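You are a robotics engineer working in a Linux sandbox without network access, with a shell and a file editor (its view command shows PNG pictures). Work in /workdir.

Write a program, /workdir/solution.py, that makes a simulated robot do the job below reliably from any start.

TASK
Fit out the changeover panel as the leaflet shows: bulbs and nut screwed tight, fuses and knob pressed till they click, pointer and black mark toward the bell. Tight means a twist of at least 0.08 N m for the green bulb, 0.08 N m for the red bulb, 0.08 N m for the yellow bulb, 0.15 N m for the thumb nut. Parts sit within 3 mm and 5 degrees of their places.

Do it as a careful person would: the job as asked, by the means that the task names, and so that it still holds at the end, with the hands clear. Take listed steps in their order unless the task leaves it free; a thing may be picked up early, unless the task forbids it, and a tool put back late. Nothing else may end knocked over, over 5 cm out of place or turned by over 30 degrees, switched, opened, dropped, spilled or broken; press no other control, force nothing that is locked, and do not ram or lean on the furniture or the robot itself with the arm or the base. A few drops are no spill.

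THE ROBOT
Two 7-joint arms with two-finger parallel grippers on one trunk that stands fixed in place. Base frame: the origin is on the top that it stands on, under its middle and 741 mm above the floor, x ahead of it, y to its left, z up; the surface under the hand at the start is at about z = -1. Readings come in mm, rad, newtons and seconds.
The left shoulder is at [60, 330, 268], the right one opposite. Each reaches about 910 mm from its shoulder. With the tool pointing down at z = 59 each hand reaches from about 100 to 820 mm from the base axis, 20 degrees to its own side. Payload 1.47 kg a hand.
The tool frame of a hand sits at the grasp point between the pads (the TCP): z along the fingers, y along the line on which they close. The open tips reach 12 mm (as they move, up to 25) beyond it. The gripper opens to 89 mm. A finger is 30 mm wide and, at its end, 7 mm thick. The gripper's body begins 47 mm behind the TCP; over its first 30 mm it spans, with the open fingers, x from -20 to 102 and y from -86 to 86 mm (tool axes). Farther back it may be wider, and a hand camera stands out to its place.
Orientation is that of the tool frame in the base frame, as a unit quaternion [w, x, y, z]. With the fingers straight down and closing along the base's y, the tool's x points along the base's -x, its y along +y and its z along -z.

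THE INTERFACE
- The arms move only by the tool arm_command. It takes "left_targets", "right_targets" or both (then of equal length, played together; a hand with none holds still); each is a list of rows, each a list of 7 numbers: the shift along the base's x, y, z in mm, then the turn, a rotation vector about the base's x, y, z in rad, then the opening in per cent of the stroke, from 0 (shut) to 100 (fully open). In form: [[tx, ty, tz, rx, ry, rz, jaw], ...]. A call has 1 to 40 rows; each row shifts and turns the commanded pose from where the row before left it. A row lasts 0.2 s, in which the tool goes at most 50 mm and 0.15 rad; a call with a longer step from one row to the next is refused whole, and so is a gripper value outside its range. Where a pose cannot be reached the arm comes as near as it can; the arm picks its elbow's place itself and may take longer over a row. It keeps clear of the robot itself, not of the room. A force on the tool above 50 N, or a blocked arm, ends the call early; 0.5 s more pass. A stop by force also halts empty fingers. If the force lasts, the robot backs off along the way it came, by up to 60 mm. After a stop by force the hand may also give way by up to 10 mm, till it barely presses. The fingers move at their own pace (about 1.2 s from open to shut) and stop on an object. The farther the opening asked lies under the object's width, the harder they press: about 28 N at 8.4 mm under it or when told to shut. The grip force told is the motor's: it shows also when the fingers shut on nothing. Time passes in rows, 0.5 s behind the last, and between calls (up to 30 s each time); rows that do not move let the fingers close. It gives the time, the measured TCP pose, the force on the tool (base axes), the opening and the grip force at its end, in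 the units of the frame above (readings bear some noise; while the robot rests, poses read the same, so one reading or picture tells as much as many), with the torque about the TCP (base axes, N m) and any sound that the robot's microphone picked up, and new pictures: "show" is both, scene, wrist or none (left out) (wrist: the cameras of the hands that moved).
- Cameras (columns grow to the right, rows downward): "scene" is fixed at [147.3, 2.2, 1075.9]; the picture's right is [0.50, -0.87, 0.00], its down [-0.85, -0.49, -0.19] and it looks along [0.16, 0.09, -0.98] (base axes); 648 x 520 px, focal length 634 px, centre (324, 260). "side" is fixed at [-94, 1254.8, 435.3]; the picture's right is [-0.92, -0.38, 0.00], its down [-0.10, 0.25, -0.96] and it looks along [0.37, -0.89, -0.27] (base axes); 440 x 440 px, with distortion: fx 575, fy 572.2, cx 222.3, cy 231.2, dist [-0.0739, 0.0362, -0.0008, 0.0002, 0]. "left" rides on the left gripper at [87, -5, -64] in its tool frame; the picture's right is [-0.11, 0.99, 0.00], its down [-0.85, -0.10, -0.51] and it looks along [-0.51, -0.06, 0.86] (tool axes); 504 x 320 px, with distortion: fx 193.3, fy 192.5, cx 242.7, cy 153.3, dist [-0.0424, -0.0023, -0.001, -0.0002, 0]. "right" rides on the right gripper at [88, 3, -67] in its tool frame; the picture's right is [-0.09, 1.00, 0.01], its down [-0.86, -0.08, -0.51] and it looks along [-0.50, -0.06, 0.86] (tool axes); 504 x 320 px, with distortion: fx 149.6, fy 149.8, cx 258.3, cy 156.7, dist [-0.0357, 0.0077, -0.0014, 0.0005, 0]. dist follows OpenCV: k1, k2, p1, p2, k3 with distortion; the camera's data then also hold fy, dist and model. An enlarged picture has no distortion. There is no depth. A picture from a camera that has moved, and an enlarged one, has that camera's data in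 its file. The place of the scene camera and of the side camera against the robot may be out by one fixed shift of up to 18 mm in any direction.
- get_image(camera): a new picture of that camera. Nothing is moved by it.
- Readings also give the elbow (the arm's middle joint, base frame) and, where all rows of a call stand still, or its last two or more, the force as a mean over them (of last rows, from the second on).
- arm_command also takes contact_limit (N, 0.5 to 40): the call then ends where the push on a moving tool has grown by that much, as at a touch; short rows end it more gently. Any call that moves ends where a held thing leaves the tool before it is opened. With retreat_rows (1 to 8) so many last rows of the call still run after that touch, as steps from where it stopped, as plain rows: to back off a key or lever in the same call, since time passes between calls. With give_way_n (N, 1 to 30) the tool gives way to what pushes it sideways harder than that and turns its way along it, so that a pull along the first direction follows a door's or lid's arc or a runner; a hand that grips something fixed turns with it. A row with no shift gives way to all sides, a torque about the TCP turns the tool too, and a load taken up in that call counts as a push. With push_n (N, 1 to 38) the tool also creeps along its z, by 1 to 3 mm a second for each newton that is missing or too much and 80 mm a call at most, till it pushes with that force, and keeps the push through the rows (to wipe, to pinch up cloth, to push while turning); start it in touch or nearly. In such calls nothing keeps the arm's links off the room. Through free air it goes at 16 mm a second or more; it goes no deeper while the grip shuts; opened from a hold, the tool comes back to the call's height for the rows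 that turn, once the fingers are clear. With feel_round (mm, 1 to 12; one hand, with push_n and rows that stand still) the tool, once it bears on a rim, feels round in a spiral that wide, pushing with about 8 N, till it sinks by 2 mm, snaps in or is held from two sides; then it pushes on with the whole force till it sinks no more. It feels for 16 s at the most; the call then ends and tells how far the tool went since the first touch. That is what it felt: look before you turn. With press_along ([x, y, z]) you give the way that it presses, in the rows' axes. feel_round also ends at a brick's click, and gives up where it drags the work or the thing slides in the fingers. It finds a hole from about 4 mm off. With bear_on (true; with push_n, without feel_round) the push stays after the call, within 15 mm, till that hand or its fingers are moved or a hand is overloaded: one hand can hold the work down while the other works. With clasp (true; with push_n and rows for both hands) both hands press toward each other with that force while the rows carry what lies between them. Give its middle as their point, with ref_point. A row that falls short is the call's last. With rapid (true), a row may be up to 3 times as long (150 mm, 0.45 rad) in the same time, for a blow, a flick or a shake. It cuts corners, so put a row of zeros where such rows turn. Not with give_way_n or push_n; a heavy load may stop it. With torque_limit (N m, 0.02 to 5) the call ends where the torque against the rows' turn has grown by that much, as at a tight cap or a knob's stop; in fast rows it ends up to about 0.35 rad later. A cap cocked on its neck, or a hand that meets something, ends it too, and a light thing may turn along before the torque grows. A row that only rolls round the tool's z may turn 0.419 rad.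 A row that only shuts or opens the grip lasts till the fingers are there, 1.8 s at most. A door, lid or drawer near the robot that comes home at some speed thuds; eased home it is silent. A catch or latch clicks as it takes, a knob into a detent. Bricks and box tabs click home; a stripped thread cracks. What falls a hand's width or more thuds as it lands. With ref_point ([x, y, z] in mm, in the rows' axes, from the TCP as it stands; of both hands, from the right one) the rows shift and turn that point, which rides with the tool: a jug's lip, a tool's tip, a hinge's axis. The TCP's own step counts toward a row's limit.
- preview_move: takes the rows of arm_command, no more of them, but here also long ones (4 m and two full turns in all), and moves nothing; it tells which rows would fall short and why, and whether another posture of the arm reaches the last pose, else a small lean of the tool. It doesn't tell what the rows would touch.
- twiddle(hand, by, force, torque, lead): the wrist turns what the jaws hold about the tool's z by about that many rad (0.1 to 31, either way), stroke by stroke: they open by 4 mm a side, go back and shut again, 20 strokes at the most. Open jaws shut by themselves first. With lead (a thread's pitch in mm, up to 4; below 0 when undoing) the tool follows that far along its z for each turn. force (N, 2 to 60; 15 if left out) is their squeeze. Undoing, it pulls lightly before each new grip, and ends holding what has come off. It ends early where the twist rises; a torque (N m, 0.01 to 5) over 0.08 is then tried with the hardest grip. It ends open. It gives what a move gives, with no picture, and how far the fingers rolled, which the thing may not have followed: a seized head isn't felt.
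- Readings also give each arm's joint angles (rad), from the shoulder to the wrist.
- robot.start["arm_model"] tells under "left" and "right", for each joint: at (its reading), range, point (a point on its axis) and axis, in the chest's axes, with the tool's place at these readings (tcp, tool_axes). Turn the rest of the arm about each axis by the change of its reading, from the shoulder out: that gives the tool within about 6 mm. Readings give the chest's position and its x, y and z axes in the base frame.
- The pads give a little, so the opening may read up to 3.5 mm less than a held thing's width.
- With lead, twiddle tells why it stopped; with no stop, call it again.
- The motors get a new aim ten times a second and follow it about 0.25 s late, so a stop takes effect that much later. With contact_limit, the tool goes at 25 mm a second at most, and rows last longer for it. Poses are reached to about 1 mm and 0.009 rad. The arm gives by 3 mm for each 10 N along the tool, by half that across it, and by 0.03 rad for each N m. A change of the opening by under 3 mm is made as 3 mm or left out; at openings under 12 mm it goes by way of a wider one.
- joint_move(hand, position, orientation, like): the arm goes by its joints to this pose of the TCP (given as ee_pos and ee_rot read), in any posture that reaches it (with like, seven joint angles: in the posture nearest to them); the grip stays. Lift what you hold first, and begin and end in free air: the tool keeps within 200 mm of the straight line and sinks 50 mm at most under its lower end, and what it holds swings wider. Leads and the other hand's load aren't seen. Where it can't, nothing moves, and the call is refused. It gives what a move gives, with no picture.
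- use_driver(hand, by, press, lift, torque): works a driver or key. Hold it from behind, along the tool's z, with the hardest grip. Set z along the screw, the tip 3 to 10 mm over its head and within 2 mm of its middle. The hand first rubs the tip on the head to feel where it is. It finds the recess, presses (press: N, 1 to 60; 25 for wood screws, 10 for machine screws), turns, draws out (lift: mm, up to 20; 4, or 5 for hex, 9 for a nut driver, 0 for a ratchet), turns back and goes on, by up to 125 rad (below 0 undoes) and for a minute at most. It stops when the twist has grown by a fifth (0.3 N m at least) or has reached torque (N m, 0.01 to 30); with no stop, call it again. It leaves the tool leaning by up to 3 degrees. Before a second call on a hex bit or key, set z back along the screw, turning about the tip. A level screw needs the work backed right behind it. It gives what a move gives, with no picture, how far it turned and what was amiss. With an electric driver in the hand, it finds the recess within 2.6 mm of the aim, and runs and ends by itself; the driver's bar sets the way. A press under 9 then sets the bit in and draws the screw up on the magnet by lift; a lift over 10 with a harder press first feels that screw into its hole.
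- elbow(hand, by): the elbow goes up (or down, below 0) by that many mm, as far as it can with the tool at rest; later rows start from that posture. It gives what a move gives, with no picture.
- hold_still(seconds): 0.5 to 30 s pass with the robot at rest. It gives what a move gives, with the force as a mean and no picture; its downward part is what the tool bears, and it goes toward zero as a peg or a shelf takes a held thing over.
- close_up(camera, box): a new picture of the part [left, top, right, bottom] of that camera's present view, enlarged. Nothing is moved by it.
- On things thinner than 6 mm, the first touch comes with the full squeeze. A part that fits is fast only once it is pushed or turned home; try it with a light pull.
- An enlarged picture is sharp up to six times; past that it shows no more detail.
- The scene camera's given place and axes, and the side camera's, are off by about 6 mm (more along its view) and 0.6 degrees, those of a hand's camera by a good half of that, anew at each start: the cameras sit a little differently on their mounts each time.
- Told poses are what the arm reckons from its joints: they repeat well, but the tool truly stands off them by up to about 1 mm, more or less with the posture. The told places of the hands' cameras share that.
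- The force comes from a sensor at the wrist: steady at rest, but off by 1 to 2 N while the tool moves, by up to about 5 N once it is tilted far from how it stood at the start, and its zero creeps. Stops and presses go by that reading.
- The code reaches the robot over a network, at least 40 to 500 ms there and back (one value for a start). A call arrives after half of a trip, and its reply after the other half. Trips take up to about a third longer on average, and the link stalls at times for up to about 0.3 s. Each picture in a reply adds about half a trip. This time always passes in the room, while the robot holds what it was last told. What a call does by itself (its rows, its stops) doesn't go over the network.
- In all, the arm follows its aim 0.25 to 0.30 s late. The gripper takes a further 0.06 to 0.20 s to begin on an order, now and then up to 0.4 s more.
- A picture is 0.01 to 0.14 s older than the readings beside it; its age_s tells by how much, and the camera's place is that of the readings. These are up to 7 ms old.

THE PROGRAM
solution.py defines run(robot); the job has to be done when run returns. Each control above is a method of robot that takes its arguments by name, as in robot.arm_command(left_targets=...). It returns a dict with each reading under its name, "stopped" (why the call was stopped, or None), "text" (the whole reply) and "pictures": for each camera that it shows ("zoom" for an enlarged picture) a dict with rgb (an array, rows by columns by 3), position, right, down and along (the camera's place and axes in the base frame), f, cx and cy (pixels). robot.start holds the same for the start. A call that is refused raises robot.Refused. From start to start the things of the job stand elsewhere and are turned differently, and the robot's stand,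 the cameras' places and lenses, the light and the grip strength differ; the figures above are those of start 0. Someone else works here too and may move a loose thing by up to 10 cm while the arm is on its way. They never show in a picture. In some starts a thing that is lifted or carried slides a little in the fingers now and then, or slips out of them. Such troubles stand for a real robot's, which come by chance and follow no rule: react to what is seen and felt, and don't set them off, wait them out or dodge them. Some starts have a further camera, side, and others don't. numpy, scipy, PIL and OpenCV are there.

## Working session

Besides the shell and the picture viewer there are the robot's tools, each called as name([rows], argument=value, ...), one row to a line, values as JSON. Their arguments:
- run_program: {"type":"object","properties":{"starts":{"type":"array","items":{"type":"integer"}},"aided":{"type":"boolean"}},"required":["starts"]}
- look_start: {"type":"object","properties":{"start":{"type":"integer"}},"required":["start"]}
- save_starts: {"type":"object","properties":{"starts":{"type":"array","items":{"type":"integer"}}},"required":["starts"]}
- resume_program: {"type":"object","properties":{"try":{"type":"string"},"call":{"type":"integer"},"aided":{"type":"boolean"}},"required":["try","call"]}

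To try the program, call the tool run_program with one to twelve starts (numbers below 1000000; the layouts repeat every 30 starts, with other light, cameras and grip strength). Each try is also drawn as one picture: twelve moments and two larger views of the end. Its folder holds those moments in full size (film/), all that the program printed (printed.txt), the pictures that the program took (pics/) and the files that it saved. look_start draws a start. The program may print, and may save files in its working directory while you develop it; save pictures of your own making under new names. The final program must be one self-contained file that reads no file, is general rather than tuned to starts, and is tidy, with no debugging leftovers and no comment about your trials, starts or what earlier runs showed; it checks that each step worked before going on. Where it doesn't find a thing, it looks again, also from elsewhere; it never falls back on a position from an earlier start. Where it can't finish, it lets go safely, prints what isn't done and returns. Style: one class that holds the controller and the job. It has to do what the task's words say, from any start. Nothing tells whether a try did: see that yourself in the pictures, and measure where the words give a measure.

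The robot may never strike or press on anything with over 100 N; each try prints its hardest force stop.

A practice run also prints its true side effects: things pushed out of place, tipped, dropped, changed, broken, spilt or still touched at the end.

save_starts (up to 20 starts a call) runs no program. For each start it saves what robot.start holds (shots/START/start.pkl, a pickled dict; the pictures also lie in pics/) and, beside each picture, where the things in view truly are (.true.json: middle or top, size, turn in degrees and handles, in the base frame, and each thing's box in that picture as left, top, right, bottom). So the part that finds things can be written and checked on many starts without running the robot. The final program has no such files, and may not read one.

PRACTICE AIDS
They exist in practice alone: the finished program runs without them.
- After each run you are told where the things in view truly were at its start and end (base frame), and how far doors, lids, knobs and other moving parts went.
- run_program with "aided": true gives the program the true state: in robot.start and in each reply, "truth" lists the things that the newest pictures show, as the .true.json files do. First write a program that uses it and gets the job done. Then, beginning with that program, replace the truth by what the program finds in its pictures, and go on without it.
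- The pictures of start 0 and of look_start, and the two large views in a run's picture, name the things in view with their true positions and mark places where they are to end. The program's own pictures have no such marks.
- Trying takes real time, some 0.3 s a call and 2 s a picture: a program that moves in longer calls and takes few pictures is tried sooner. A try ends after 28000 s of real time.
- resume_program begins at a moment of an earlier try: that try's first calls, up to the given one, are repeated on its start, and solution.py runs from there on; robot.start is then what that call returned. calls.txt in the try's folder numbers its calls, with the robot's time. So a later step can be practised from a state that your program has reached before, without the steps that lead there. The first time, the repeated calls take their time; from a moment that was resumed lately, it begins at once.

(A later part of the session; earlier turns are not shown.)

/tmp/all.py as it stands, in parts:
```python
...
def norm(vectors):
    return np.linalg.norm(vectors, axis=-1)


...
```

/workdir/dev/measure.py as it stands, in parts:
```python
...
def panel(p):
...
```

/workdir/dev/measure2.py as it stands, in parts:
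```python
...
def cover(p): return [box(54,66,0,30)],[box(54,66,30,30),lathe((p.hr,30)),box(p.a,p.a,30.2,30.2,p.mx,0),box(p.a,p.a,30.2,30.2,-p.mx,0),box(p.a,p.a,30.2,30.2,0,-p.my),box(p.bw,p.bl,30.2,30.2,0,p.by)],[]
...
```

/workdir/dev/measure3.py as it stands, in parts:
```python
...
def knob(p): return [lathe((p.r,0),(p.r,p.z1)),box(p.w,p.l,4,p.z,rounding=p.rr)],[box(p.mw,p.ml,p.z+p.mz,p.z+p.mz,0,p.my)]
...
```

run_program(starts=[966255,320134,123522,681475,791946,352934,140748,148389,410692,465702,128167,619532])

```text
start 966255: the program ran to its end; ended at 1018 s after 405 calls; force stops 0; side effects: none; picture: runs/053_start966255/film.png
truly, at the start (base frame, mm): changeover panel middle [321.0, -26.0, 24.0], turned -98.0 degrees; switch cover middle [231.0, -373.0, 6.0], turned 43.0 degrees; bell gong middle [399.0, -298.0, 1.0], turned 123.0 degrees; green bulb middle [177.0, 371.0, 5.0], turned 47.0 degrees; red bulb middle [490.0, 280.0, 5.0], turned 19.0 degrees; yellow bulb middle [125.0, 83.0, 5.0], turned -28.0 degrees; porcelain fuse middle [142.0, 161.0, 2.0], turned -163.0 degrees; porcelain fuse middle [34.0, 138.0, 2.0], turned -105.0 degrees; porcelain fuse middle [491.0, 194.0, 2.0], turned -18.0 degrees; pointer knob middle [91.0, -162.0, 2.0], turned 170.0 degrees; thumb nut middle [343.0, -388.0, -2.0], turned -67.0 degrees; leaflet middle [599.0, -108.0, 124.0], turned -96.0 degrees; bulb block middle [297.0, 222.0, 3.0], turned -87.0 degrees; grooved block middle [296.0, 311.0, 1.0], turned -77.0 degrees
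truly, at the end (base frame, mm): changeover panel middle [321.0, -26.0, 24.0], turned -98.0 degrees; switch cover middle [256.0, -125.0, 28.0], turned -98.0 degrees; bell gong middle [369.0, -141.0, 36.0], turned 99.0 degrees; green bulb middle [408.0, 88.0, 55.0], turned 128.0 degrees; red bulb middle [399.0, 22.0, 55.0], turned 116.0 degrees; yellow bulb middle [389.0, -45.0, 55.0], turned 128.0 degrees; porcelain fuse middle [280.0, 39.0, 39.0], turned 82.0 degrees; porcelain fuse middle [271.0, -28.0, 40.0], turned -98.0 degrees; porcelain fuse middle [290.0, 105.0, 39.0], turned -98.0 degrees; pointer knob middle [257.0, -126.0, 55.0], turned -98.0 degrees; thumb nut middle [369.0, -142.0, 53.0], turned -156.0 degrees; scrap tray middle [314.0, 1097.0, 2.0], turned -92.0 degrees
The panel is fitted out.

start 320134: the program ran to its end; ended at 989 s after 430 calls; force stops 0; side effects: none; picture: runs/053_start320134/film.png
truly, at the start (base frame, mm): changeover panel middle [357.0, -85.0, 30.0], turned -72.0 degrees; switch cover middle [282.0, -467.0, 12.0], turned -92.0 degrees; bell gong middle [340.0, -354.0, 7.0], turned -164.0 degrees; green bulb middle [472.0, 205.0, 11.0], turned 20.0 degrees; red bulb middle [105.0, 158.0, 11.0], turned 120.0 degrees; yellow bulb middle [157.0, -43.0, 11.0], turned -99.0 degrees; porcelain fuse middle [167.0, 306.0, 8.0], turned 21.0 degrees; porcelain fuse middle [415.0, 328.0, 8.0], turned -63.0 degrees; porcelain fuse middle [304.0, 323.0, 8.0], turned -91.0 degrees; pointer knob middle [89.0, -192.0, 8.0], turned -177.0 degrees; thumb nut middle [474.0, -376.0, 4.0], turned 62.0 degrees; bulb block middle [283.0, 159.0, 9.0], turned -77.0 degrees; grooved block middle [291.0, 247.0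, 7.0], turned -83.0 degrees; leaflet middle [656.0, -45.0, 130.0], turned -82.0 degrees; istikan tea glass middle [574.0, 434.0, 42.0], turned -128.0 degrees; blue-rimmed tea saucer middle [574.0, 434.0, 7.0], turned -141.0 degrees
truly, at the end (base frame, mm): changeover panel middle [356.0, -85.0, 30.0], turned -72.0 degrees; switch cover middle [343.0, -204.0, 34.0], turned -71.0 degrees; bell gong middle [450.0, -167.0, 42.0], turned 125.0 degrees; green bulb middle [383.0, 56.0, 61.0], turned 154.0 degrees; red bulb middle [404.0, -8.0, 61.0], turned 78.0 degrees; yellow bulb middle [426.0, -71.0, 61.0], turned 38.0 degrees; porcelain fuse middle [312.0, -109.0, 45.0], turned -72.0 degrees; porcelain fuse middle [291.0, -46.0, 45.0], turned 108.0 degrees; porcelain fuse middle [270.0, 18.0, 45.0], turned 108.0 degrees; pointer knob middle [344.0, -203.0, 61.0], turned -72.0 degrees; thumb nut middle [451.0, -167.0, 59.0], turned 61.0 degrees; tomato paste tin middle [551.0, 868.0, 55.0], turned -68.0 degrees
nut: it does not lie as it was thought to
The panel is fitted out.

start 123522: the program ran to its end; ended at 1046 s after 431 calls; force stops 0; side effects: none; picture: runs/053_start123522/film.png
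truly, at the start (base frame, mm): changeover panel middle [305.0, -141.0, 29.0], turned -86.0 degrees; switch cover middle [271.0, -408.0, 12.0], turned -85.0 degrees; bell gong middle [297.0, -533.0, 7.0], turned -19.0 degrees; green bulb middle [407.0, 288.0, 11.0], turned 59.0 degrees; red bulb middle [462.0, -168.0, 11.0], turned -54.0 degrees; yellow bulb middle [102.0, -131.0, 11.0], turned -25.0 degrees; porcelain fuse middle [455.0, 6.0, 8.0], turned -100.0 degrees; porcelain fuse middle [77.0, 198.0, 8.0], turned -152.0 degrees; porcelain fuse middle [182.0, 254.0, 8.0], turned -3.0 degrees; pointer knob middle [417.0, -450.0, 7.0], turned 108.0 degrees; thumb nut middle [564.0, -499.0, 4.0], turned 119.0 degrees; leaflet middle [636.0, -104.0, 129.0], turned -85.0 degrees; bulb block middle [287.0, 120.0, 9.0], turned -85.0 degrees; grooved block middle [275.0, 197.0, 6.0], turned -89.0 degrees
truly, at the end (base frame, mm): changeover panel middle [305.0, -141.0, 29.0], turned -86.0 degrees; switch cover middle [264.0, -252.0, 34.0], turned -85.0 degrees; bell gong middle [377.0, -243.0, 42.0], turned 61.0 degrees; green bulb middle [366.0, -11.0, 61.0], turned -128.0 degrees; red bulb middle [371.0, -77.0, 61.0], turned -171.0 degrees; yellow bulb middle [376.0, -144.0, 61.0], turned 156.0 degrees; porcelain fuse middle [246.0, -20.0, 45.0], turned 95.0 degrees; porcelain fuse middle [256.0, -153.0, 45.0], turned -85.0 degrees; porcelain fuse middle [251.0, -87.0, 45.0], turned 95.0 degrees; pointer knob middle [265.0, -252.0, 60.0], turned -86.0 degrees; thumb nut middle [377.0, -243.0, 59.0], turned 146.0 degrees; scrap tray middle [188.0, 1010.0, 8.0], turned -85.0 degrees; tomato paste tin middle [586.0, 812.0, 54.0], turned -72.0 degrees
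The panel is fitted out.

start 681475: the program ran to its end; ended at 1048 s after 440 calls; force stops 0; side effects: none; picture: runs/053_start681475/film.png
truly, at the start (base frame, mm): changeover panel middle [385.0, -133.0, 32.0], turned -75.0 degrees; switch cover middle [479.0, -539.0, 15.0], turned 83.0 degrees; bell gong middle [289.0, -470.0, 10.0], turned -153.0 degrees; green bulb middle [184.0, -36.0, 14.0], turned 6.0 degrees; red bulb middle [55.0, 138.0, 14.0], turned 141.0 degrees; yellow bulb middle [105.0, -20.0, 14.0], turned 63.0 degrees; porcelain fuse middle [395.0, 267.0, 11.0], turned -16.0 degrees; porcelain fuse middle [266.0, 223.0, 11.0], turned 73.0 degrees; porcelain fuse middle [208.0, -110.0, 11.0], turned 102.0 degrees; pointer knob middle [417.0, -336.0, 10.0], turned 46.0 degrees; thumb nut middle [262.0, -317.0, 7.0], turned -11.0 degrees; leaflet middle [642.0, -14.0, 132.0], turned -70.0 degrees; bulb block middle [296.0, 64.0, 12.0], turned -76.0 degrees; grooved block middle [276.0, 146.0, 9.0], turned -76.0 degrees
truly, at the end (base frame, mm): changeover panel middle [386.0, -133.0, 32.0], turned -75.0 degrees; switch cover middle [366.0, -250.0, 37.0], turned -75.0 degrees; bell gong middle [475.0, -220.0, 44.0], turned -110.0 degrees; green bulb middle [420.0, 6.0, 63.0], turned -45.0 degrees; red bulb middle [438.0, -59.0, 63.0], turned 156.0 degrees; yellow bulb middle [455.0, -123.0, 63.0], turned 151.0 degrees; porcelain fuse middle [340.0, -155.0, 48.0], turned -75.0 degrees; porcelain fuse middle [322.0, -90.0, 48.0], turned 105.0 degrees; porcelain fuse middle [305.0, -25.0, 48.0], turned 105.0 degrees; pointer knob middle [367.0, -250.0, 63.0], turned -75.0 degrees; thumb nut middle [476.0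, -220.0, 61.0], turned 56.0 degrees; tomato paste tin middle [482.0, 794.0, 57.0], turned -63.0 degrees; scrap tray middle [58.0, 927.0, 11.0], turned -76.0 degrees
The panel is fitted out.

start 791946: the program ran to its end; ended at 1231 s after 510 calls; force stops 0; side effects: none; picture: runs/053_start791946/film.png
truly, at the start (base frame, mm): changeover panel middle [343.0, -205.0, 24.0], turned -80.0 degrees; switch cover middle [578.0, -526.0, 6.0], turned 176.0 degrees; bell gong middle [167.0, -396.0, 1.0], turned -77.0 degrees; green bulb middle [167.0, -153.0, 5.0], turned 122.0 degrees; red bulb middle [461.0, 74.0, 5.0], turned -6.0 degrees; yellow bulb middle [493.0, -154.0, 5.0], turned 31.0 degrees; porcelain fuse middle [70.0, -164.0, 2.0], turned -53.0 degrees; porcelain fuse middle [344.0, 236.0, 2.0], turned 49.0 degrees; porcelain fuse middle [126.0, 149.0, 2.0], turned -103.0 degrees; pointer knob middle [169.0, -296.0, 2.0], turned -180.0 degrees; thumb nut middle [449.0, -478.0, -2.0], turned 15.0 degrees; bulb block middle [306.0, 27.0, 3.0], turned -82.0 degrees; leaflet middle [660.0, -141.0, 124.0], turned -81.0 degrees; grooved block middle [325.0, 118.0, 1.0], turned -74.0 degrees
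truly, at the end (base frame, mm): changeover panel middle [343.0, -205.0, 24.0], turned -79.0 degrees; switch cover middle [313.0, -320.0, 28.0], turned -80.0 degrees; bell gong middle [425.0, -299.0, 36.0], turned -38.0 degrees; green bulb middle [389.0, -69.0, 55.0], turned -137.0 degrees; red bulb middle [401.0, -135.0, 55.0], turned 131.0 degrees; yellow bulb middle [413.0, -201.0, 55.0], turned 144.0 degrees; porcelain fuse middle [295.0, -223.0, 39.0], turned -80.0 degrees; porcelain fuse middle [271.0, -91.0, 40.0], turned 101.0 degrees; porcelain fuse middle [283.0, -157.0, 39.0], turned 101.0 degrees; pointer knob middle [314.0, -320.0, 55.0], turned -80.0 degrees; thumb nut middle [425.0, -299.0, 53.0], turned 60.0 degrees; scrap tray middle [162.0, 910.0, 2.0], turned -82.0 degrees; tomato paste tin middle [569.0, 733.0, 49.0], turned -69.0 degrees
The panel is fitted out.

start 352934: the program ran to its end; ended at 1329 s after 495 calls; force stops 0; side effects: none; picture: runs/053_start352934/film.png
truly, at the start (base frame, mm): changeover panel middle [280.0, -109.0, 32.0], turned 19.0 degrees; switch cover middle [167.0, -428.0, 14.0], turned 20.0 degrees; bell gong middle [367.0, -387.0, 9.0], turned 176.0 degrees; green bulb middle [472.0, 148.0, 13.0], turned 132.0 degrees; red bulb middle [359.0, 143.0, 13.0], turned 105.0 degrees; yellow bulb middle [327.0, 298.0, 13.0], turned -159.0 degrees; porcelain fuse middle [180.0, 258.0, 10.0], turned -105.0 degrees; porcelain fuse middle [105.0, 90.0, 10.0], turned -95.0 degrees; porcelain fuse middle [400.0, 220.0, 10.0], turned 164.0 degrees; pointer knob middle [478.0, -467.0, 10.0], turned -33.0 degrees; thumb nut middle [259.0, -378.0, 6.0], turned -81.0 degrees; bulb block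 middle [272.0, 75.0, 11.0], turned -73.0 degrees; grooved block middle [238.0, 184.0, 9.0], turned -75.0 degrees; istikan tea glass middle [520.0, 399.0, 44.0], turned -74.0 degrees; leaflet middle [603.0, -110.0, 132.0], turned -82.0 degrees; blue-rimmed tea saucer middle [520.0, 399.0, 9.0], turned -86.0 degrees
truly, at the end (base frame, mm): changeover panel middle [280.0, -108.0, 32.0], turned 19.0 degrees; switch cover middle [398.0, -120.0, 36.0], turned 19.0 degrees; bell gong middle [360.0, -12.0, 44.0], turned -151.0 degrees; green bulb middle [139.0, -83.0, 63.0], turned -133.0 degrees; red bulb middle [202.0, -61.0, 63.0], turned -169.0 degrees; yellow bulb middle [265.0, -39.0, 63.0], turned -83.0 degrees; porcelain fuse middle [241.0, -175.0, 47.0], turned 19.0 degrees; porcelain fuse middle [305.0, -152.0, 47.0], turned 20.0 degrees; porcelain fuse middle [178.0, -196.0, 47.0], turned 19.0 degrees; pointer knob middle [398.0, -119.0, 63.0], turned 19.0 degrees; thumb nut middle [360.0, -12.0, 61.0], turned 51.0 degrees; tomato paste tin middle [535.0, 794.0, 57.0], turned -105.0 degrees; scrap tray middle [94.0, 964.0, 10.0], turned -80.0 degrees
The panel is fitted out.

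start 140748: the program ran to its end; ended at 1359 s after 502 calls; force stops 0; side effects: none; picture: runs/053_start140748/film.png
truly, at the start (base frame, mm): changeover panel middle [297.0, 38.0, 24.0], turned -103.0 degrees; switch cover middle [251.0, -433.0, 6.0], turned -79.0 degrees; bell gong middle [278.0, -274.0, 1.0], turned -113.0 degrees; green bulb middle [489.0, 40.0, 5.0], turned -63.0 degrees; red bulb middle [442.0, -87.0, 5.0], turned 135.0 degrees; yellow bulb middle [512.0, 436.0, 5.0], turned 99.0 degrees; porcelain fuse middle [566.0, 378.0, 2.0], turned -19.0 degrees; porcelain fuse middle [554.0, 254.0, 2.0], turned 150.0 degrees; porcelain fuse middle [186.0, 445.0, 2.0], turned -99.0 degrees; pointer knob middle [139.0, -269.0, 2.0], turned -91.0 degrees; thumb nut middle [30.0, -117.0, -2.0], turned 148.0 degrees; bulb block middle [395.0, 242.0, 3.0], turned -102.0 degrees; leaflet middle [637.0, -25.0, 124.0], turned -104.0 degrees; grooved block middle [392.0, 374.0, 1.0], turned -138.0 degrees
truly, at the end (base frame, mm): changeover panel middle [297.0, 38.0, 24.0], turned -103.0 degrees; switch cover middle [224.0, -56.0, 28.0], turned -103.0 degrees; bell gong middle [335.0, -81.0, 36.0], turned -126.0 degrees; green bulb middle [393.0, 144.0, 55.0], turned -112.0 degrees; red bulb middle [378.0, 79.0, 55.0], turned 123.0 degrees; yellow bulb middle [363.0, 13.0, 55.0], turned 99.0 degrees; porcelain fuse middle [261.0, 106.0, 39.0], turned -103.0 degrees; porcelain fuse middle [276.0, 171.0, 39.0], turned 77.0 degrees; porcelain fuse middle [246.0, 40.0, 39.0], turned -103.0 degrees; pointer knob middle [225.0, -56.0, 55.0], turned -102.0 degrees; thumb nut middle [335.0, -82.0, 53.0], turned 127.0 degrees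; broad beans tin middle [530.0, -650.0, 45.0], turned -110.0 degrees; grooved block middle [392.0, 374.0, 1.0], turned -138.0 degrees
The panel is fitted out.

start 148389: the program ran to its end; ended at 1136 s after 416 calls; force stops 0; side effects: none; picture: runs/053_start148389/film.png
truly, at the start (base frame, mm): changeover panel middle [348.0, -39.0, 27.0], turned -92.0 degrees; switch cover middle [429.0, -286.0, 9.0], turned 146.0 degrees; bell gong middle [400.0, -390.0, 4.0], turned 136.0 degrees; green bulb middle [242.0, 378.0, 8.0], turned 83.0 degrees; red bulb middle [188.0, 251.0, 8.0], turned 159.0 degrees; yellow bulb middle [386.0, 383.0, 8.0], turned 82.0 degrees; porcelain fuse middle [179.0, 133.0, 5.0], turned -98.0 degrees; porcelain fuse middle [476.0, 353.0, 5.0], turned 91.0 degrees; porcelain fuse middle [507.0, -16.0, 5.0], turned -67.0 degrees; pointer knob middle [330.0, -306.0, 5.0], turned -149.0 degrees; thumb nut middle [253.0, -337.0, 1.0], turned 120.0 degrees; bulb block middle [346.0, 202.0, 6.0], turned -104.0 degrees; grooved block middle [382.0, 281.0, 4.0], turned -98.0 degrees; leaflet middle [657.0, -46.0, 127.0], turned -91.0 degrees
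truly, at the end (base frame, mm): changeover panel middle [348.0, -39.0, 27.0], turned -92.0 degrees; switch cover middle [295.0, -145.0, 31.0], turned -92.0 degrees; bell gong middle [408.0, -150.0, 39.0], turned -165.0 degrees; green bulb middle [423.0, 83.0, 58.0], turned -136.0 degrees; red bulb middle [420.0, 16.0, 58.0], turned 134.0 degrees; yellow bulb middle [418.0, -50.0, 58.0], turned 141.0 degrees; porcelain fuse middle [301.0, 21.0, 42.0], turned 88.0 degrees; porcelain fuse middle [303.0, 88.0, 42.0], turned -92.0 degrees; porcelain fuse middle [298.0, -46.0, 42.0], turned -92.0 degrees; pointer knob middle [295.0, -145.0, 58.0], turned -92.0 degrees; thumb nut middle [408.0, -149.0, 56.0], turned -163.0 degrees; scrap tray middle [405.0, 1084.0, 5.0], turned -95.0 degrees
The panel is fitted out.

start 410692: the program ran to its end; ended at 1222 s after 544 calls; force stops 0; side effects: none; picture: runs/053_start410692/film.png
truly, at the start (base frame, mm): changeover panel middle [278.0, 182.0, 29.0], turned -99.0 degrees; switch cover middle [324.0, -162.0, 12.0], turned -68.0 degrees; bell gong middle [486.0, 268.0, 7.0], turned -176.0 degrees; green bulb middle [70.0, 416.0, 11.0], turned 62.0 degrees; red bulb middle [443.0, 619.0, 11.0], turned 178.0 degrees; yellow bulb middle [158.0, 461.0, 11.0], turned 69.0 degrees; porcelain fuse middle [494.0, 352.0, 8.0], turned 26.0 degrees; porcelain fuse middle [416.0, 372.0, 8.0], turned 54.0 degrees; porcelain fuse middle [300.0, 638.0, 8.0], turned 151.0 degrees; pointer knob middle [93.0, -26.0, 7.0], turned -63.0 degrees; thumb nut middle [205.0, -55.0, 4.0], turned 81.0 degrees; leaflet middle [649.0, 206.0, 130.0], turned -93.0 degrees
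truly, at the end (base frame, mm): changeover panel middle [278.0, 182.0, 29.0], turned -99.0 degrees; switch cover middle [211.0, 84.0, 34.0], turned -99.0 degrees; bell gong middle [324.0, 65.0, 42.0], turned -155.0 degrees; green bulb middle [368.0, 293.0, 61.0], turned -168.0 degrees; red bulb middle [357.0, 227.0, 61.0], turned -177.0 degrees; yellow bulb middle [346.0, 161.0, 61.0], turned 112.0 degrees; porcelain fuse middle [239.0, 247.0, 45.0], turned -100.0 degrees; porcelain fuse middle [250.0, 313.0, 45.0], turned 81.0 degrees; porcelain fuse middle [228.0, 181.0, 45.0], turned -100.0 degrees; pointer knob middle [212.0, 83.0, 60.0], turned -99.0 degrees; thumb nut middle [324.0, 65.0, 59.0], turned 77.0 degrees; grooved block middle [357.0, 545.0, 6.0], turned -96.0 degrees; bulb block middle [388.0, 468.0, 9.0], turned -93.0 degrees
The panel is fitted out.

start 465702: the program ran to its end; ended at 1123 s after 497 calls; force stops 0; side effects: none; picture: runs/053_start465702/film.png
truly, at the start (base frame, mm): changeover panel middle [305.0, -141.0, 23.0], turned -86.0 degrees; switch cover middle [271.0, -408.0, 6.0], turned -85.0 degrees; bell gong middle [298.0, -533.0, 1.0], turned -19.0 degrees; green bulb middle [407.0, 288.0, 5.0], turned 59.0 degrees; red bulb middle [462.0, -168.0, 5.0], turned -54.0 degrees; yellow bulb middle [102.0, -131.0, 5.0], turned -25.0 degrees; porcelain fuse middle [455.0, 6.0, 2.0], turned -100.0 degrees; porcelain fuse middle [77.0, 198.0, 2.0], turned -152.0 degrees; porcelain fuse middle [182.0, 254.0, 2.0], turned -3.0 degrees; pointer knob middle [417.0, -450.0, 1.0], turned 108.0 degrees; thumb nut middle [564.0, -499.0, -2.0], turned 119.0 degrees; leaflet middle [636.0, -104.0, 124.0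], turned -85.0 degrees; bulb block middle [287.0, 120.0, 3.0], turned -85.0 degrees; grooved block middle [275.0, 197.0, 0.0], turned -89.0 degrees
truly, at the end (base frame, mm): changeover panel middle [306.0, -140.0, 23.0], turned -86.0 degrees; switch cover middle [264.0, -251.0, 28.0], turned -86.0 degrees; bell gong middle [378.0, -243.0, 36.0], turned 62.0 degrees; green bulb middle [366.0, -11.0, 55.0], turned -130.0 degrees; red bulb middle [371.0, -77.0, 55.0], turned 172.0 degrees; yellow bulb middle [376.0, -144.0, 55.0], turned -172.0 degrees; porcelain fuse middle [247.0, -20.0, 40.0], turned 94.0 degrees; porcelain fuse middle [257.0, -153.0, 39.0], turned -86.0 degrees; porcelain fuse middle [252.0, -86.0, 39.0], turned 94.0 degrees; pointer knob middle [265.0, -252.0, 54.0], turned -86.0 degrees; thumb nut middle [378.0, -243.0, 53.0], turned -172.0 degrees; scrap tray middle [187.0, 1010.0, 2.0], turned -85.0 degrees; tomato paste tin middle [585.0, 812.0, 48.0], turned -72.0 degrees
fuse: it does not lie as it was thought to
The panel is fitted out.

start 128167: the program ran to its end; ended at 1008 s after 452 calls; force stops 0; side effects: none; picture: runs/053_start128167/film.png
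truly, at the start (base frame, mm): changeover panel middle [309.0, -61.0, 26.0], turned -77.0 degrees; switch cover middle [432.0, -354.0, 9.0], turned 114.0 degrees; bell gong middle [301.0, -382.0, 4.0], turned -77.0 degrees; green bulb middle [482.0, -34.0, 8.0], turned 23.0 degrees; red bulb middle [463.0, 39.0, 8.0], turned 107.0 degrees; yellow bulb middle [87.0, 147.0, 8.0], turned 86.0 degrees; porcelain fuse middle [217.0, 331.0, 5.0], turned -90.0 degrees; porcelain fuse middle [450.0, 280.0, 5.0], turned 77.0 degrees; porcelain fuse middle [437.0, 189.0, 5.0], turned 44.0 degrees; pointer knob middle [348.0, -509.0, 4.0], turned 80.0 degrees; thumb nut middle [465.0, -259.0, 1.0], turned 127.0 degrees; leaflet middle [638.0, 44.0, 126.0], turned -79.0 degrees; bulb block middle [275.0, 161.0, 6.0], turned -77.0 degrees; grooved block middle [221.0, 256.0, 3.0], turned -70.0 degrees; istikan tea glass middle [555.0, 440.0, 39.0], turned -119.0 degrees; blue-rimmed tea saucer middle [555.0, 440.0, 3.0], turned -131.0 degrees
truly, at the end (base frame, mm): changeover panel middle [309.0, -61.0, 26.0], turned -77.0 degrees; switch cover middle [284.0, -177.0, 31.0], turned -77.0 degrees; bell gong middle [395.0, -151.0, 39.0], turned -141.0 degrees; green bulb middle [350.0, 77.0, 57.0], turned -102.0 degrees; red bulb middle [365.0, 11.0, 57.0], turned 160.0 degrees; yellow bulb middle [380.0, -54.0, 57.0], turned -140.0 degrees; porcelain fuse middle [233.0, 50.0, 42.0], turned 103.0 degrees; porcelain fuse middle [248.0, -15.0, 42.0], turned -77.0 degrees; porcelain fuse middle [263.0, -80.0, 42.0], turned -77.0 degrees; pointer knob middle [285.0, -177.0, 57.0], turned -78.0 degrees; thumb nut middle [396.0, -152.0, 55.0], turned 120.0 degrees; tomato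 paste tin middle [476.0, 888.0, 51.0], turned -64.0 degrees
The panel is fitted out.

start 619532: the program ran to its end; ended at 1561 s after 700 calls; force stops 0; side effects: none; picture: runs/053_start619532/film.png
truly, at the start (base frame, mm): changeover panel middle [273.0, -43.0, 27.0], turned -81.0 degrees; switch cover middle [333.0, -263.0, 10.0], turned 148.0 degrees; bell gong middle [257.0, -484.0, 5.0], turned 180.0 degrees; green bulb middle [111.0, -45.0, 9.0], turned 165.0 degrees; red bulb middle [480.0, 39.0, 9.0], turned 97.0 degrees; yellow bulb middle [452.0, 198.0, 9.0], turned 65.0 degrees; porcelain fuse middle [41.0, 204.0, 6.0], turned 12.0 degrees; porcelain fuse middle [202.0, 381.0, 6.0], turned -170.0 degrees; porcelain fuse middle [284.0, 364.0, 6.0], turned -13.0 degrees; pointer knob middle [220.0, -265.0, 5.0], turned 151.0 degrees; thumb nut middle [262.0, -409.0, 2.0], turned -54.0 degrees; leaflet middle [631.0, -9.0, 128.0], turned -81.0 degrees; bulb block middle [261.0, 182.0, 7.0], turned -81.0 degrees; grooved block middle [286.0, 287.0, 4.0], turned -89.0 degrees; broad beans tin middle [730.0, -497.0, 49.0], turned -43.0 degrees
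truly, at the end (base frame, mm): changeover panel middle [273.0, -44.0, 27.0], turned -81.0 degrees; switch cover middle [241.0, -158.0, 32.0], turned -81.0 degrees; bell gong middle [354.0, -140.0, 40.0], turned -96.0 degrees; green bulb middle [323.0, 91.0, 59.0], turned 133.0 degrees; red bulb middle [333.0, 25.0, 59.0], turned 177.0 degrees; yellow bulb middle [344.0, -42.0, 59.0], turned 145.0 degrees; porcelain fuse middle [205.0, 72.0, 43.0], turned -81.0 degrees; porcelain fuse middle [215.0, 6.0, 43.0], turned 99.0 degrees; porcelain fuse middle [225.0, -60.0, 43.0], turned -81.0 degrees; pointer knob middle [242.0, -158.0, 58.0], turned -81.0 degrees; thumb nut middle [354.0, -140.0, 57.0], turned -128.0 degrees; tomato paste tin middle [506.0, 894.0, 52.0], turned -68.0 degrees; scrap tray middle [95.0, 1061.0, 6.0], turned -81.0 degrees; istikan tea glass middle [576.0, 533.0, 40.0], turned -131.0 degrees; blue-rimmed tea saucer middle [576.0, 533.0, 5.0], turned -144.0 degrees
fuse: it does not lie as it was thought to
The panel is fitted out.
```

```bash
cd /workdir && cmp solution.py dev/final_v2.py && echo "tidy build in place"; ls runs/053_start619532; head -5 runs/053_start619532/calls.txt | cut -c1-400; for d in runs/053_*; do echo "== $d: $(cat $d/printed.txt | tr '\n' '|')"; done
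```

```text
tidy build in place
calls.txt
film
film.png
pics
printed.txt
solution.py
1 1.7 s joint_move
2 4.1 s joint_move
3 6.5 s joint_move
4 7.4 s arm_command
5 10.6 s joint_move
== runs/053_start123522: The panel is fitted out.|
== runs/053_start128167: The panel is fitted out.|
== runs/053_start140748: The panel is fitted out.|
== runs/053_start148389: The panel is fitted out.|
== runs/053_start320134: nut: it does not lie as it was thought to|The panel is fitted out.|
== runs/053_start352934: The panel is fitted out.|
== runs/053_start410692: The panel is fitted out.|
== runs/053_start465702: fuse: it does not lie as it was thought to|The panel is fitted out.|
== runs/053_start619532: fuse: it does not lie as it was thought to|The panel is fitted out.|
== runs/053_start681475: The panel is fitted out.|
== runs/053_start791946: The panel is fitted out.|
== runs/053_start966255: The panel is fitted out.|
```

View /workdir/runs/053_start619532/film.png

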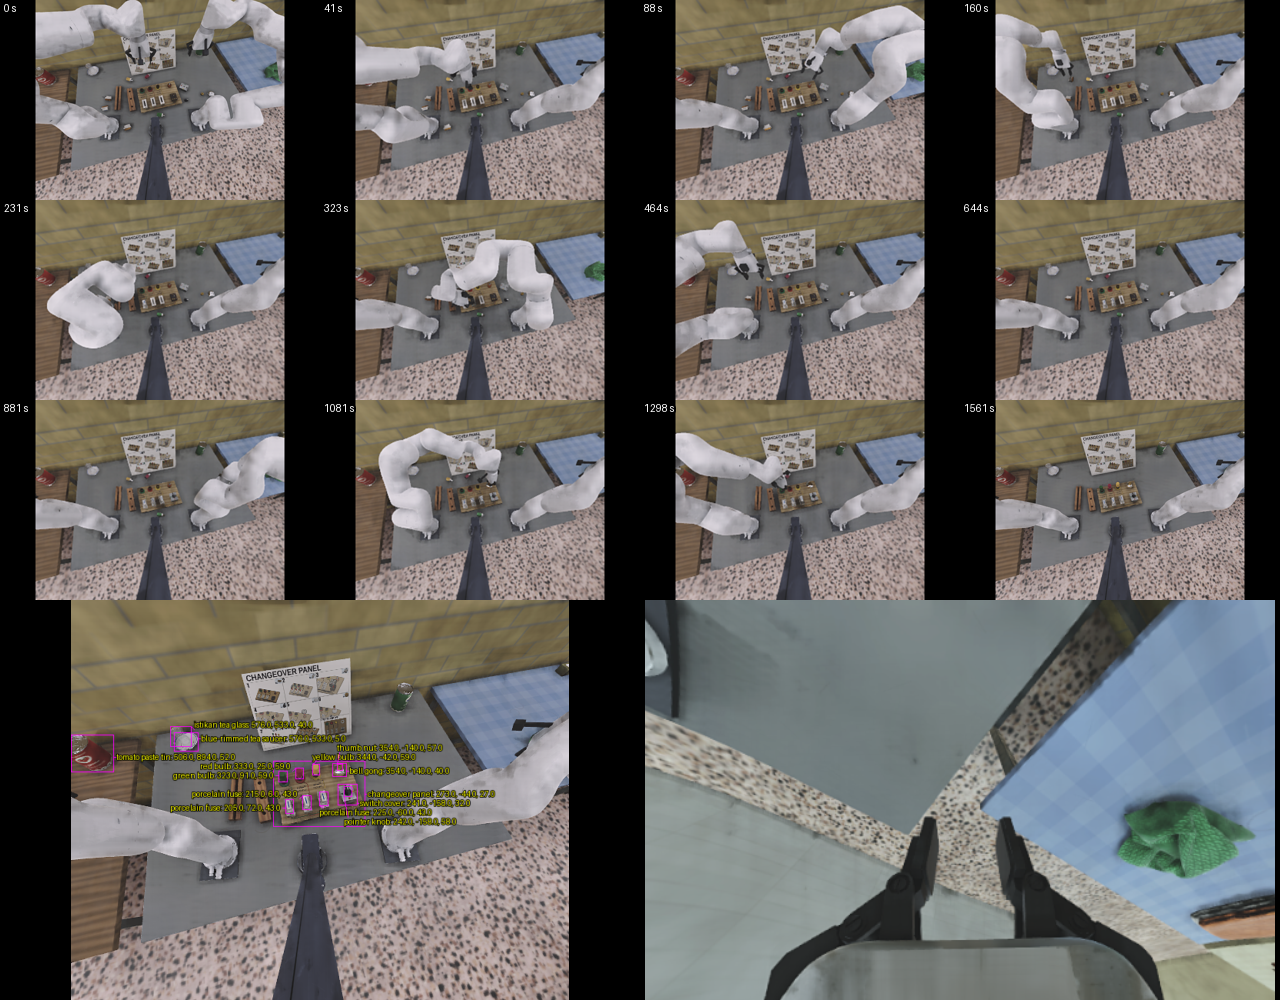

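```bash
cd /workdir && cat > dev/check053.py <<'EOF'
import numpy as np
# panel(x,y,z,yaw), cover(x,y,z,yaw), gong, green, red, yellow, fuses x3 (x,y,z,yaw), knob(x,y,z,yaw), nut
R={
966255:[(321,-26,24,-98),(256,-125,28,-98),(369,-141,36),(408,88,55),(399,22,55),(389,-45,55),(280,39,39,82),(271,-28,40,-98),(290,105,39,-98),(257,-126,55,-98),(369,-142,53)],
320134:[(356,-85,30,-72),(343,-204,34,-71),(450,-167,42),(383,56,61),(404,-8,61),(426,-71,61),(312,-109,45,-72),(291,-46,45,108),(270,18,45,108),(344,-203,61,-72),(451,-167,59)],
123522:[(305,-141,29,-86),(264,-252,34,-85),(377,-243,42),(366,-11,61),(371,-77,61),(376,-144,61),(246,-20,45,95),(256,-153,45,-85),(251,-87,45,95),(265,-252,60,-86),(377,-243,59)],
681475:[(386,-133,32,-75),(366,-250,37,-75),(475,-220,44),(420,6,63),(438,-59,63),(455,-123,63),(340,-155,48,-75),(322,-90,48,105),(305,-25,48,105),(367,-250,63,-75),(476,-220,61)],
791946:[(343,-205,24,-79),(313,-320,28,-80),(425,-299,36),(389,-69,55),(401,-135,55),(413,-201,55),(295,-223,39,-80),(271,-91,40,101),(283,-157,39,101),(314,-320,55,-80),(425,-299,53)],
352934:[(280,-108,32,19),(398,-120,36,19),(360,-12,44),(139,-83,63),(202,-61,63),(265,-39,63),(241,-175,47,19),(305,-152,47,20),(178,-196,47,19),(398,-119,63,19),(360,-12,61)],
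140748:[(297,38,24,-103),(224,-56,28,-103),(335,-81,36),(393,144,55),(378,79,55),(363,13,55),(261,106,39,-103),(276,171,39,77),(246,40,39,-103),(225,-56,55,-102),(335,-82,53)],
148389:[(348,-39,27,-92),(295,-145,31,-92),(408,-150,39),(423,83,58),(420,16,58),(418,-50,58),(301,21,42,88),(303,88,42,-92),(298,-46,42,-92),(295,-145,58,-92),(408,-149,56)],
410692:[(278,182,29,-99),(211,84,34,-99),(324,65,42),(368,293,61),(357,227,61),(346,161,61),(239,247,45,-100),(250,313,45,81),(228,181,45,-100),(212,83,60,-99),(324,65,59)],
465702:[(306,-140,23,-86),(264,-251,28,-86),(378,-243,36),(366,-11,55),(371,-77,55),(376,-144,55),(247,-20,40,94),(257,-153,39,-86),(252,-86,39,94),(265,-252,54,-86),(378,-243,53)],
128167:[(309,-61,26,-77),(284,-177,31,-77),(395,-151,39),(350,77,57),(365,11,57),(380,-54,57),(233,50,42,103),(248,-15,42,-77),(263,-80,42,-77),(285,-177,57,-78),(396,-152,55)],
619532:[(273,-44,27,-81),(241,-158,32,-81),(354,-140,40),(323,91,59),(333,25,59),(344,-42,59),(205,72,43,-81),(215,6,43,99),(225,-60,43,-81),(242,-158,58,-81),(354,-140,57)]}
out=[]
for s,v in R.items():
    p=np.array(v[0][:3],float);a=np.radians(v[0][3]);M=np.array([[np.cos(a),np.sin(a),0],[-np.sin(a),np.cos(a),0],[0,0,1]])
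    L=[M@(np.array(q[:3])-p) for q in v[1:]]
    L[5:8]=sorted(L[5:8],key=lambda q:q[0]); out.append(L)
    print(s,'yaw off: cover',v[1][3]-v[0][3],'knob',v[9][3]-v[0][3],'fuses',[((q[3]-v[0][3]+90)%180)-90 for q in v[6:9]])
out=np.array(out);m=np.median(out,0)
for i,n in enumerate('cover gong green red yellow fuse1 fuse2 fuse3 knob nut'.split()):
    print(n,m[i].round(1),'max dev xy %.1f z %.1f'%(np.linalg.norm(out[:,i,:2]-m[i,:2],axis=1).max(),abs(out[:,i,2]-m[i,2]).max()))
EOF
python3 dev/check053.py; cat runs/053_*/calls.txt | sed -E 's/^[0-9]+ [0-9.]+ s //' | sed -E 's/[0-9.]+/N/g' | sort | uniq -c | sort -rn | head -20
```

```text
966255 yaw off: cover 0 knob 0 fuses [0, 0, 0]
320134 yaw off: cover 1 knob 0 fuses [0, 0, 0]
123522 yaw off: cover 1 knob 0 fuses [1, 1, 1]
681475 yaw off: cover 0 knob 0 fuses [0, 0, 0]
791946 yaw off: cover -1 knob -1 fuses [-1, 0, 0]
352934 yaw off: cover 0 knob 0 fuses [0, 1, 0]
140748 yaw off: cover 0 knob 1 fuses [0, 0, 0]
148389 yaw off: cover 0 knob 0 fuses [0, 0, 0]
410692 yaw off: cover 0 knob 0 fuses [-1, 0, -1]
465702 yaw off: cover 0 knob 0 fuses [0, 0, 0]
128167 yaw off: cover 0 knob -1 fuses [0, 0, 0]
619532 yaw off: cover 0 knob 0 fuses [0, 0, 0]
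cover [107.7 -49.7   4.5] max dev xy 1.8 z 0.5
gong [107.3  63.8  12. ] max dev xy 1.5 z 1.0
green [-125.1   70.1   31. ] max dev xy 2.0 z 1.0
red [-58.2  70.   31. ] max dev xy 1.7 z 1.0
yellow [ 9.  70.2 31. ] max dev xy 1.3 z 1.0
fuse1 [-125.2  -49.7   16. ] max dev xy 1.6 z 1.0
fuse2 [-58.2 -49.8  15.5] max dev xy 1.1 z 0.5
fuse3 [  8.9 -49.7  16. ] max dev xy 1.0 z 1.0
knob [107.9 -48.9  31. ] max dev xy 1.6 z 0.0
nut [107.8  64.4  29. ] max dev xy 1.8 z 1.0
   3116 arm_command
   1478 close_up
   1149 joint_move
     72 twiddle
```

```bash
cd /workdir && grep -n "print(" solution.py; grep -nE "open\(|pickle|truth|imwrite|\.save\(|^class |^def |^import|^from" solution.py; grep -n "does not lie" -B25 -A12 solution.py | sed -n 1,90p
```

```text
1885:                print(f"{name}: {setback}")
1927:        print("Not done: " + ", ".join(step[0] for step in steps) if steps else "The panel is fitted out.")
6:import contextlib
7:import copy
8:import itertools
9:import re
10:from types import SimpleNamespace
12:import cv2
13:import numpy as np
14:from scipy import ndimage
15:from scipy.sparse.csgraph import dijkstra
16:from scipy.spatial import ConvexHull
17:from scipy.spatial.transform import Rotation
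25:def shift(*offset):
31:def spin(vector):
37:def turn(axis, degrees):
41:def inverse(pose):
48:def apply(pose, points):
52:def nudged(pose, step):
59:def step_to(start, goal):
65:def norm(vectors):
69:def heading(vector):
73:def degrees_between(a, b):
77:def raised(pose, height):
83:def box(width, length, bottom, top, x=0.0, y=0.0, rounding=0.0):
93:def lathe(*profile, x=0.0, y=0.0, sides=32):
100:def hull_planes(points):
105:def shape(solids, marks=(), hidden=(), is_black=False):
123:def panel_shape():
189:def lying(kind, attitude, yaws):
196:def stances(kind):
203:def any_stances(kind):
213:def middle_of(kind, pose):
218:def tilt_of(pose):
222:def skew(kind, a, b):
227:def plainest(kind, pose):
235:def seat(kind, x, y, z, yaws, rim, rest=0.0, push=5, colour=None, clicks=0, lead=None, torque=None):
255:def grip(frames, width, face, avoid=None, cost=0.0):
267:def endwise(length):
286:def camera_pose(picture):
293:def blur(image, width):
297:def small_patches(mask, most):
303:def make_view(picture, pose, screens=()):
313:def project(view, points):
318:def pixels_of(view, points):
322:def in_picture(view, pixels, margin=3):
326:def sample(image, pixels):
332:def blank(image, view, things, margin):
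340:def behind(hulls, eye, points, skin):
355:def outline(model, placed, view, spacing=4.0):
388:def nearest_edges(view, edges, reach):
411:def adjust(sightings, spread, reaches, spacing=4.0, guess=0.0):
451:def fit_pose(model, pose, views, spread, reaches, axes=np.eye(4)):
464:def plan_view(view, spot, extent, grain):
486:def score_maps(model, stances, view, spot, radius, grain):
506:def peaks_of(scores, stances, spot, grain, count):
516:def search(model, stances, view, spot, radius, grain, count=1):
521:def tint_of(rgb):
533:def tint_match(kind, colour, pose, view, grey):
547:def table_grey(view, spot):
556:def new_part(kind, colour, pose, worth):
561:def either_way(kind, pose):
566:def lookalikes(kind, pose):
572:def colours_of(kind):
576:def is_mistaken(part, pose, view):
584:def detect(kind, poses, view, spot, radius, count, obstacles):
599:def locate(kind, colour, views, spots, obstacles):
628:def worth_of(part):
650:def tip_reach(opening):
655:def make_arm(model, chest):
672:def link_poses(arm, angles):
685:def tool_poses(arm, angles):
689:def link_centres(arm, angles):
694:def solve_joints(arm, goals, seeds, rounds=30):
715:def seed_joints(arm, goals, swing):
724:def straight_legs(arm, start, goal):
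733:def shortest_way(arm, postures, is_free, climb):
754:def hand_balls(opening):
767:def hand_screens(opening):
776:def pinches(way, attitude):
796:def obstacle(pose, points):
804:def gaps(obstacles, points, far=150):
821:def carried(poses, points):
826:def tip_room(poses, opening, obstacles):
841:def guard_room(poses, opening):
852:def beside_foot(poses):
857:def above(poses, height):
864:def guard_cost(poses, opening):
880:def cost_of(choice):
884:def has_clicked(part):
889:class Fitter:
1930:def run(robot):
1567-                     for axis in lathe((1, 0), sides=8 if is_gong else 4)]
1568-            best = min((carry for goals in stops for carry in self.carries(part, part.pose[None], goals)),
1569-                       key=lambda carry: carry.cost + self.chance.uniform(0, 1))
1570-            if best.cost < np.inf:
1571-                break
1572-        return best
1573-
1574-    def plan(self, place):
1575-        """The next carry for a place: of a part right there, or first to a handier pose on the table."""
1576-        goals = self.fixtures["panel"] @ place.poses
1577-        parts = self.loose(place)
1578-        best = min((carry for part in parts for carry in self.carries(part, part.pose[None], goals)), key=cost_of)
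1579-        best.is_last = True
1580-        if place.kind in MARKED and tilt_of(best.part.pose) > 45:
1581-            best.cost = np.inf
1582-        if best.cost > (3.5 if place.kind == "fuse" else 2.5):
1583-            best = min([best, *(self.staging(part, goals) for part in parts)], key=cost_of)
1584-        return best if best.cost < np.inf else self.tipping(parts[0])
1585-
1586-    # ------------------------------------------------------------ carrying
1587-
1588-    def view_of(self, camera, kind, pose):
1589-        return self.look(camera, apply(pose, SHAPES[kind].points), 12)
1590-
1591-    def refit(self, part, views):
1592:        """Refines the pose of a loose part; raises where it does not lie about as it was thought to."""
1593-        model, slips = SHAPES[part.kind], [0 * Z] + ([] if views[1:] else list(lathe((9, 0), sides=6)))
1594-        pose, _ = max((fit_pose(model, shift(*slip) @ part.pose, views, [3, 3, 0.7, 0.008, 0.008, 0.05], FINE)
1595-                       for slip in slips), key=lambda fit: fit[1] - 0.004 * norm((fit[0] - part.pose)[:3, 3]))
1596-        _, match = fit_pose(model, pose, views[-1:], [1, 1, 1, 0, 0, 0], FINE[2:])
1597-        askew, better = max((fit_pose(model, start, views[-1:], [3, 3, 2, 0.2, 0.2, 0.1], (3, 3, *FINE[1:]))
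1598-                             for start in lookalikes(part.kind, pose)), key=lambda fit: fit[1])
1599-        is_askew = better > match + 0.1 and skew(part.kind, askew, pose) > 6
1600-        if match < 0.45 or is_askew or is_mistaken(part, pose, views[-1]):
1601-            self.forget(part)
1602:            raise RuntimeError("it does not lie as it was thought to")
1603-        part.pose = pose
1604-
1605-    def pick(self, part, hand, hold):
1606-        """Takes a part up, with a look at it from above, another before the fingers shut, and one after."""
1607-        self.set_jaws(hand, hold.opening)
1608-        self.hover(hand, part.pose @ hold.pose)
1609-        views = [self.view_of(hand, part.kind, part.pose)]
1610-        self.refit(part, views)
1611-        self.glide(hand, above(part.pose @ hold.pose, 40))
1612-        if not self.glide(hand, part.pose @ hold.pose, contact_limit=5):
1613-            raise RuntimeError("the fingers met something on their way down")
1614-        self.refit(part, [*views, self.view_of(hand, part.kind, part.pose)])
```

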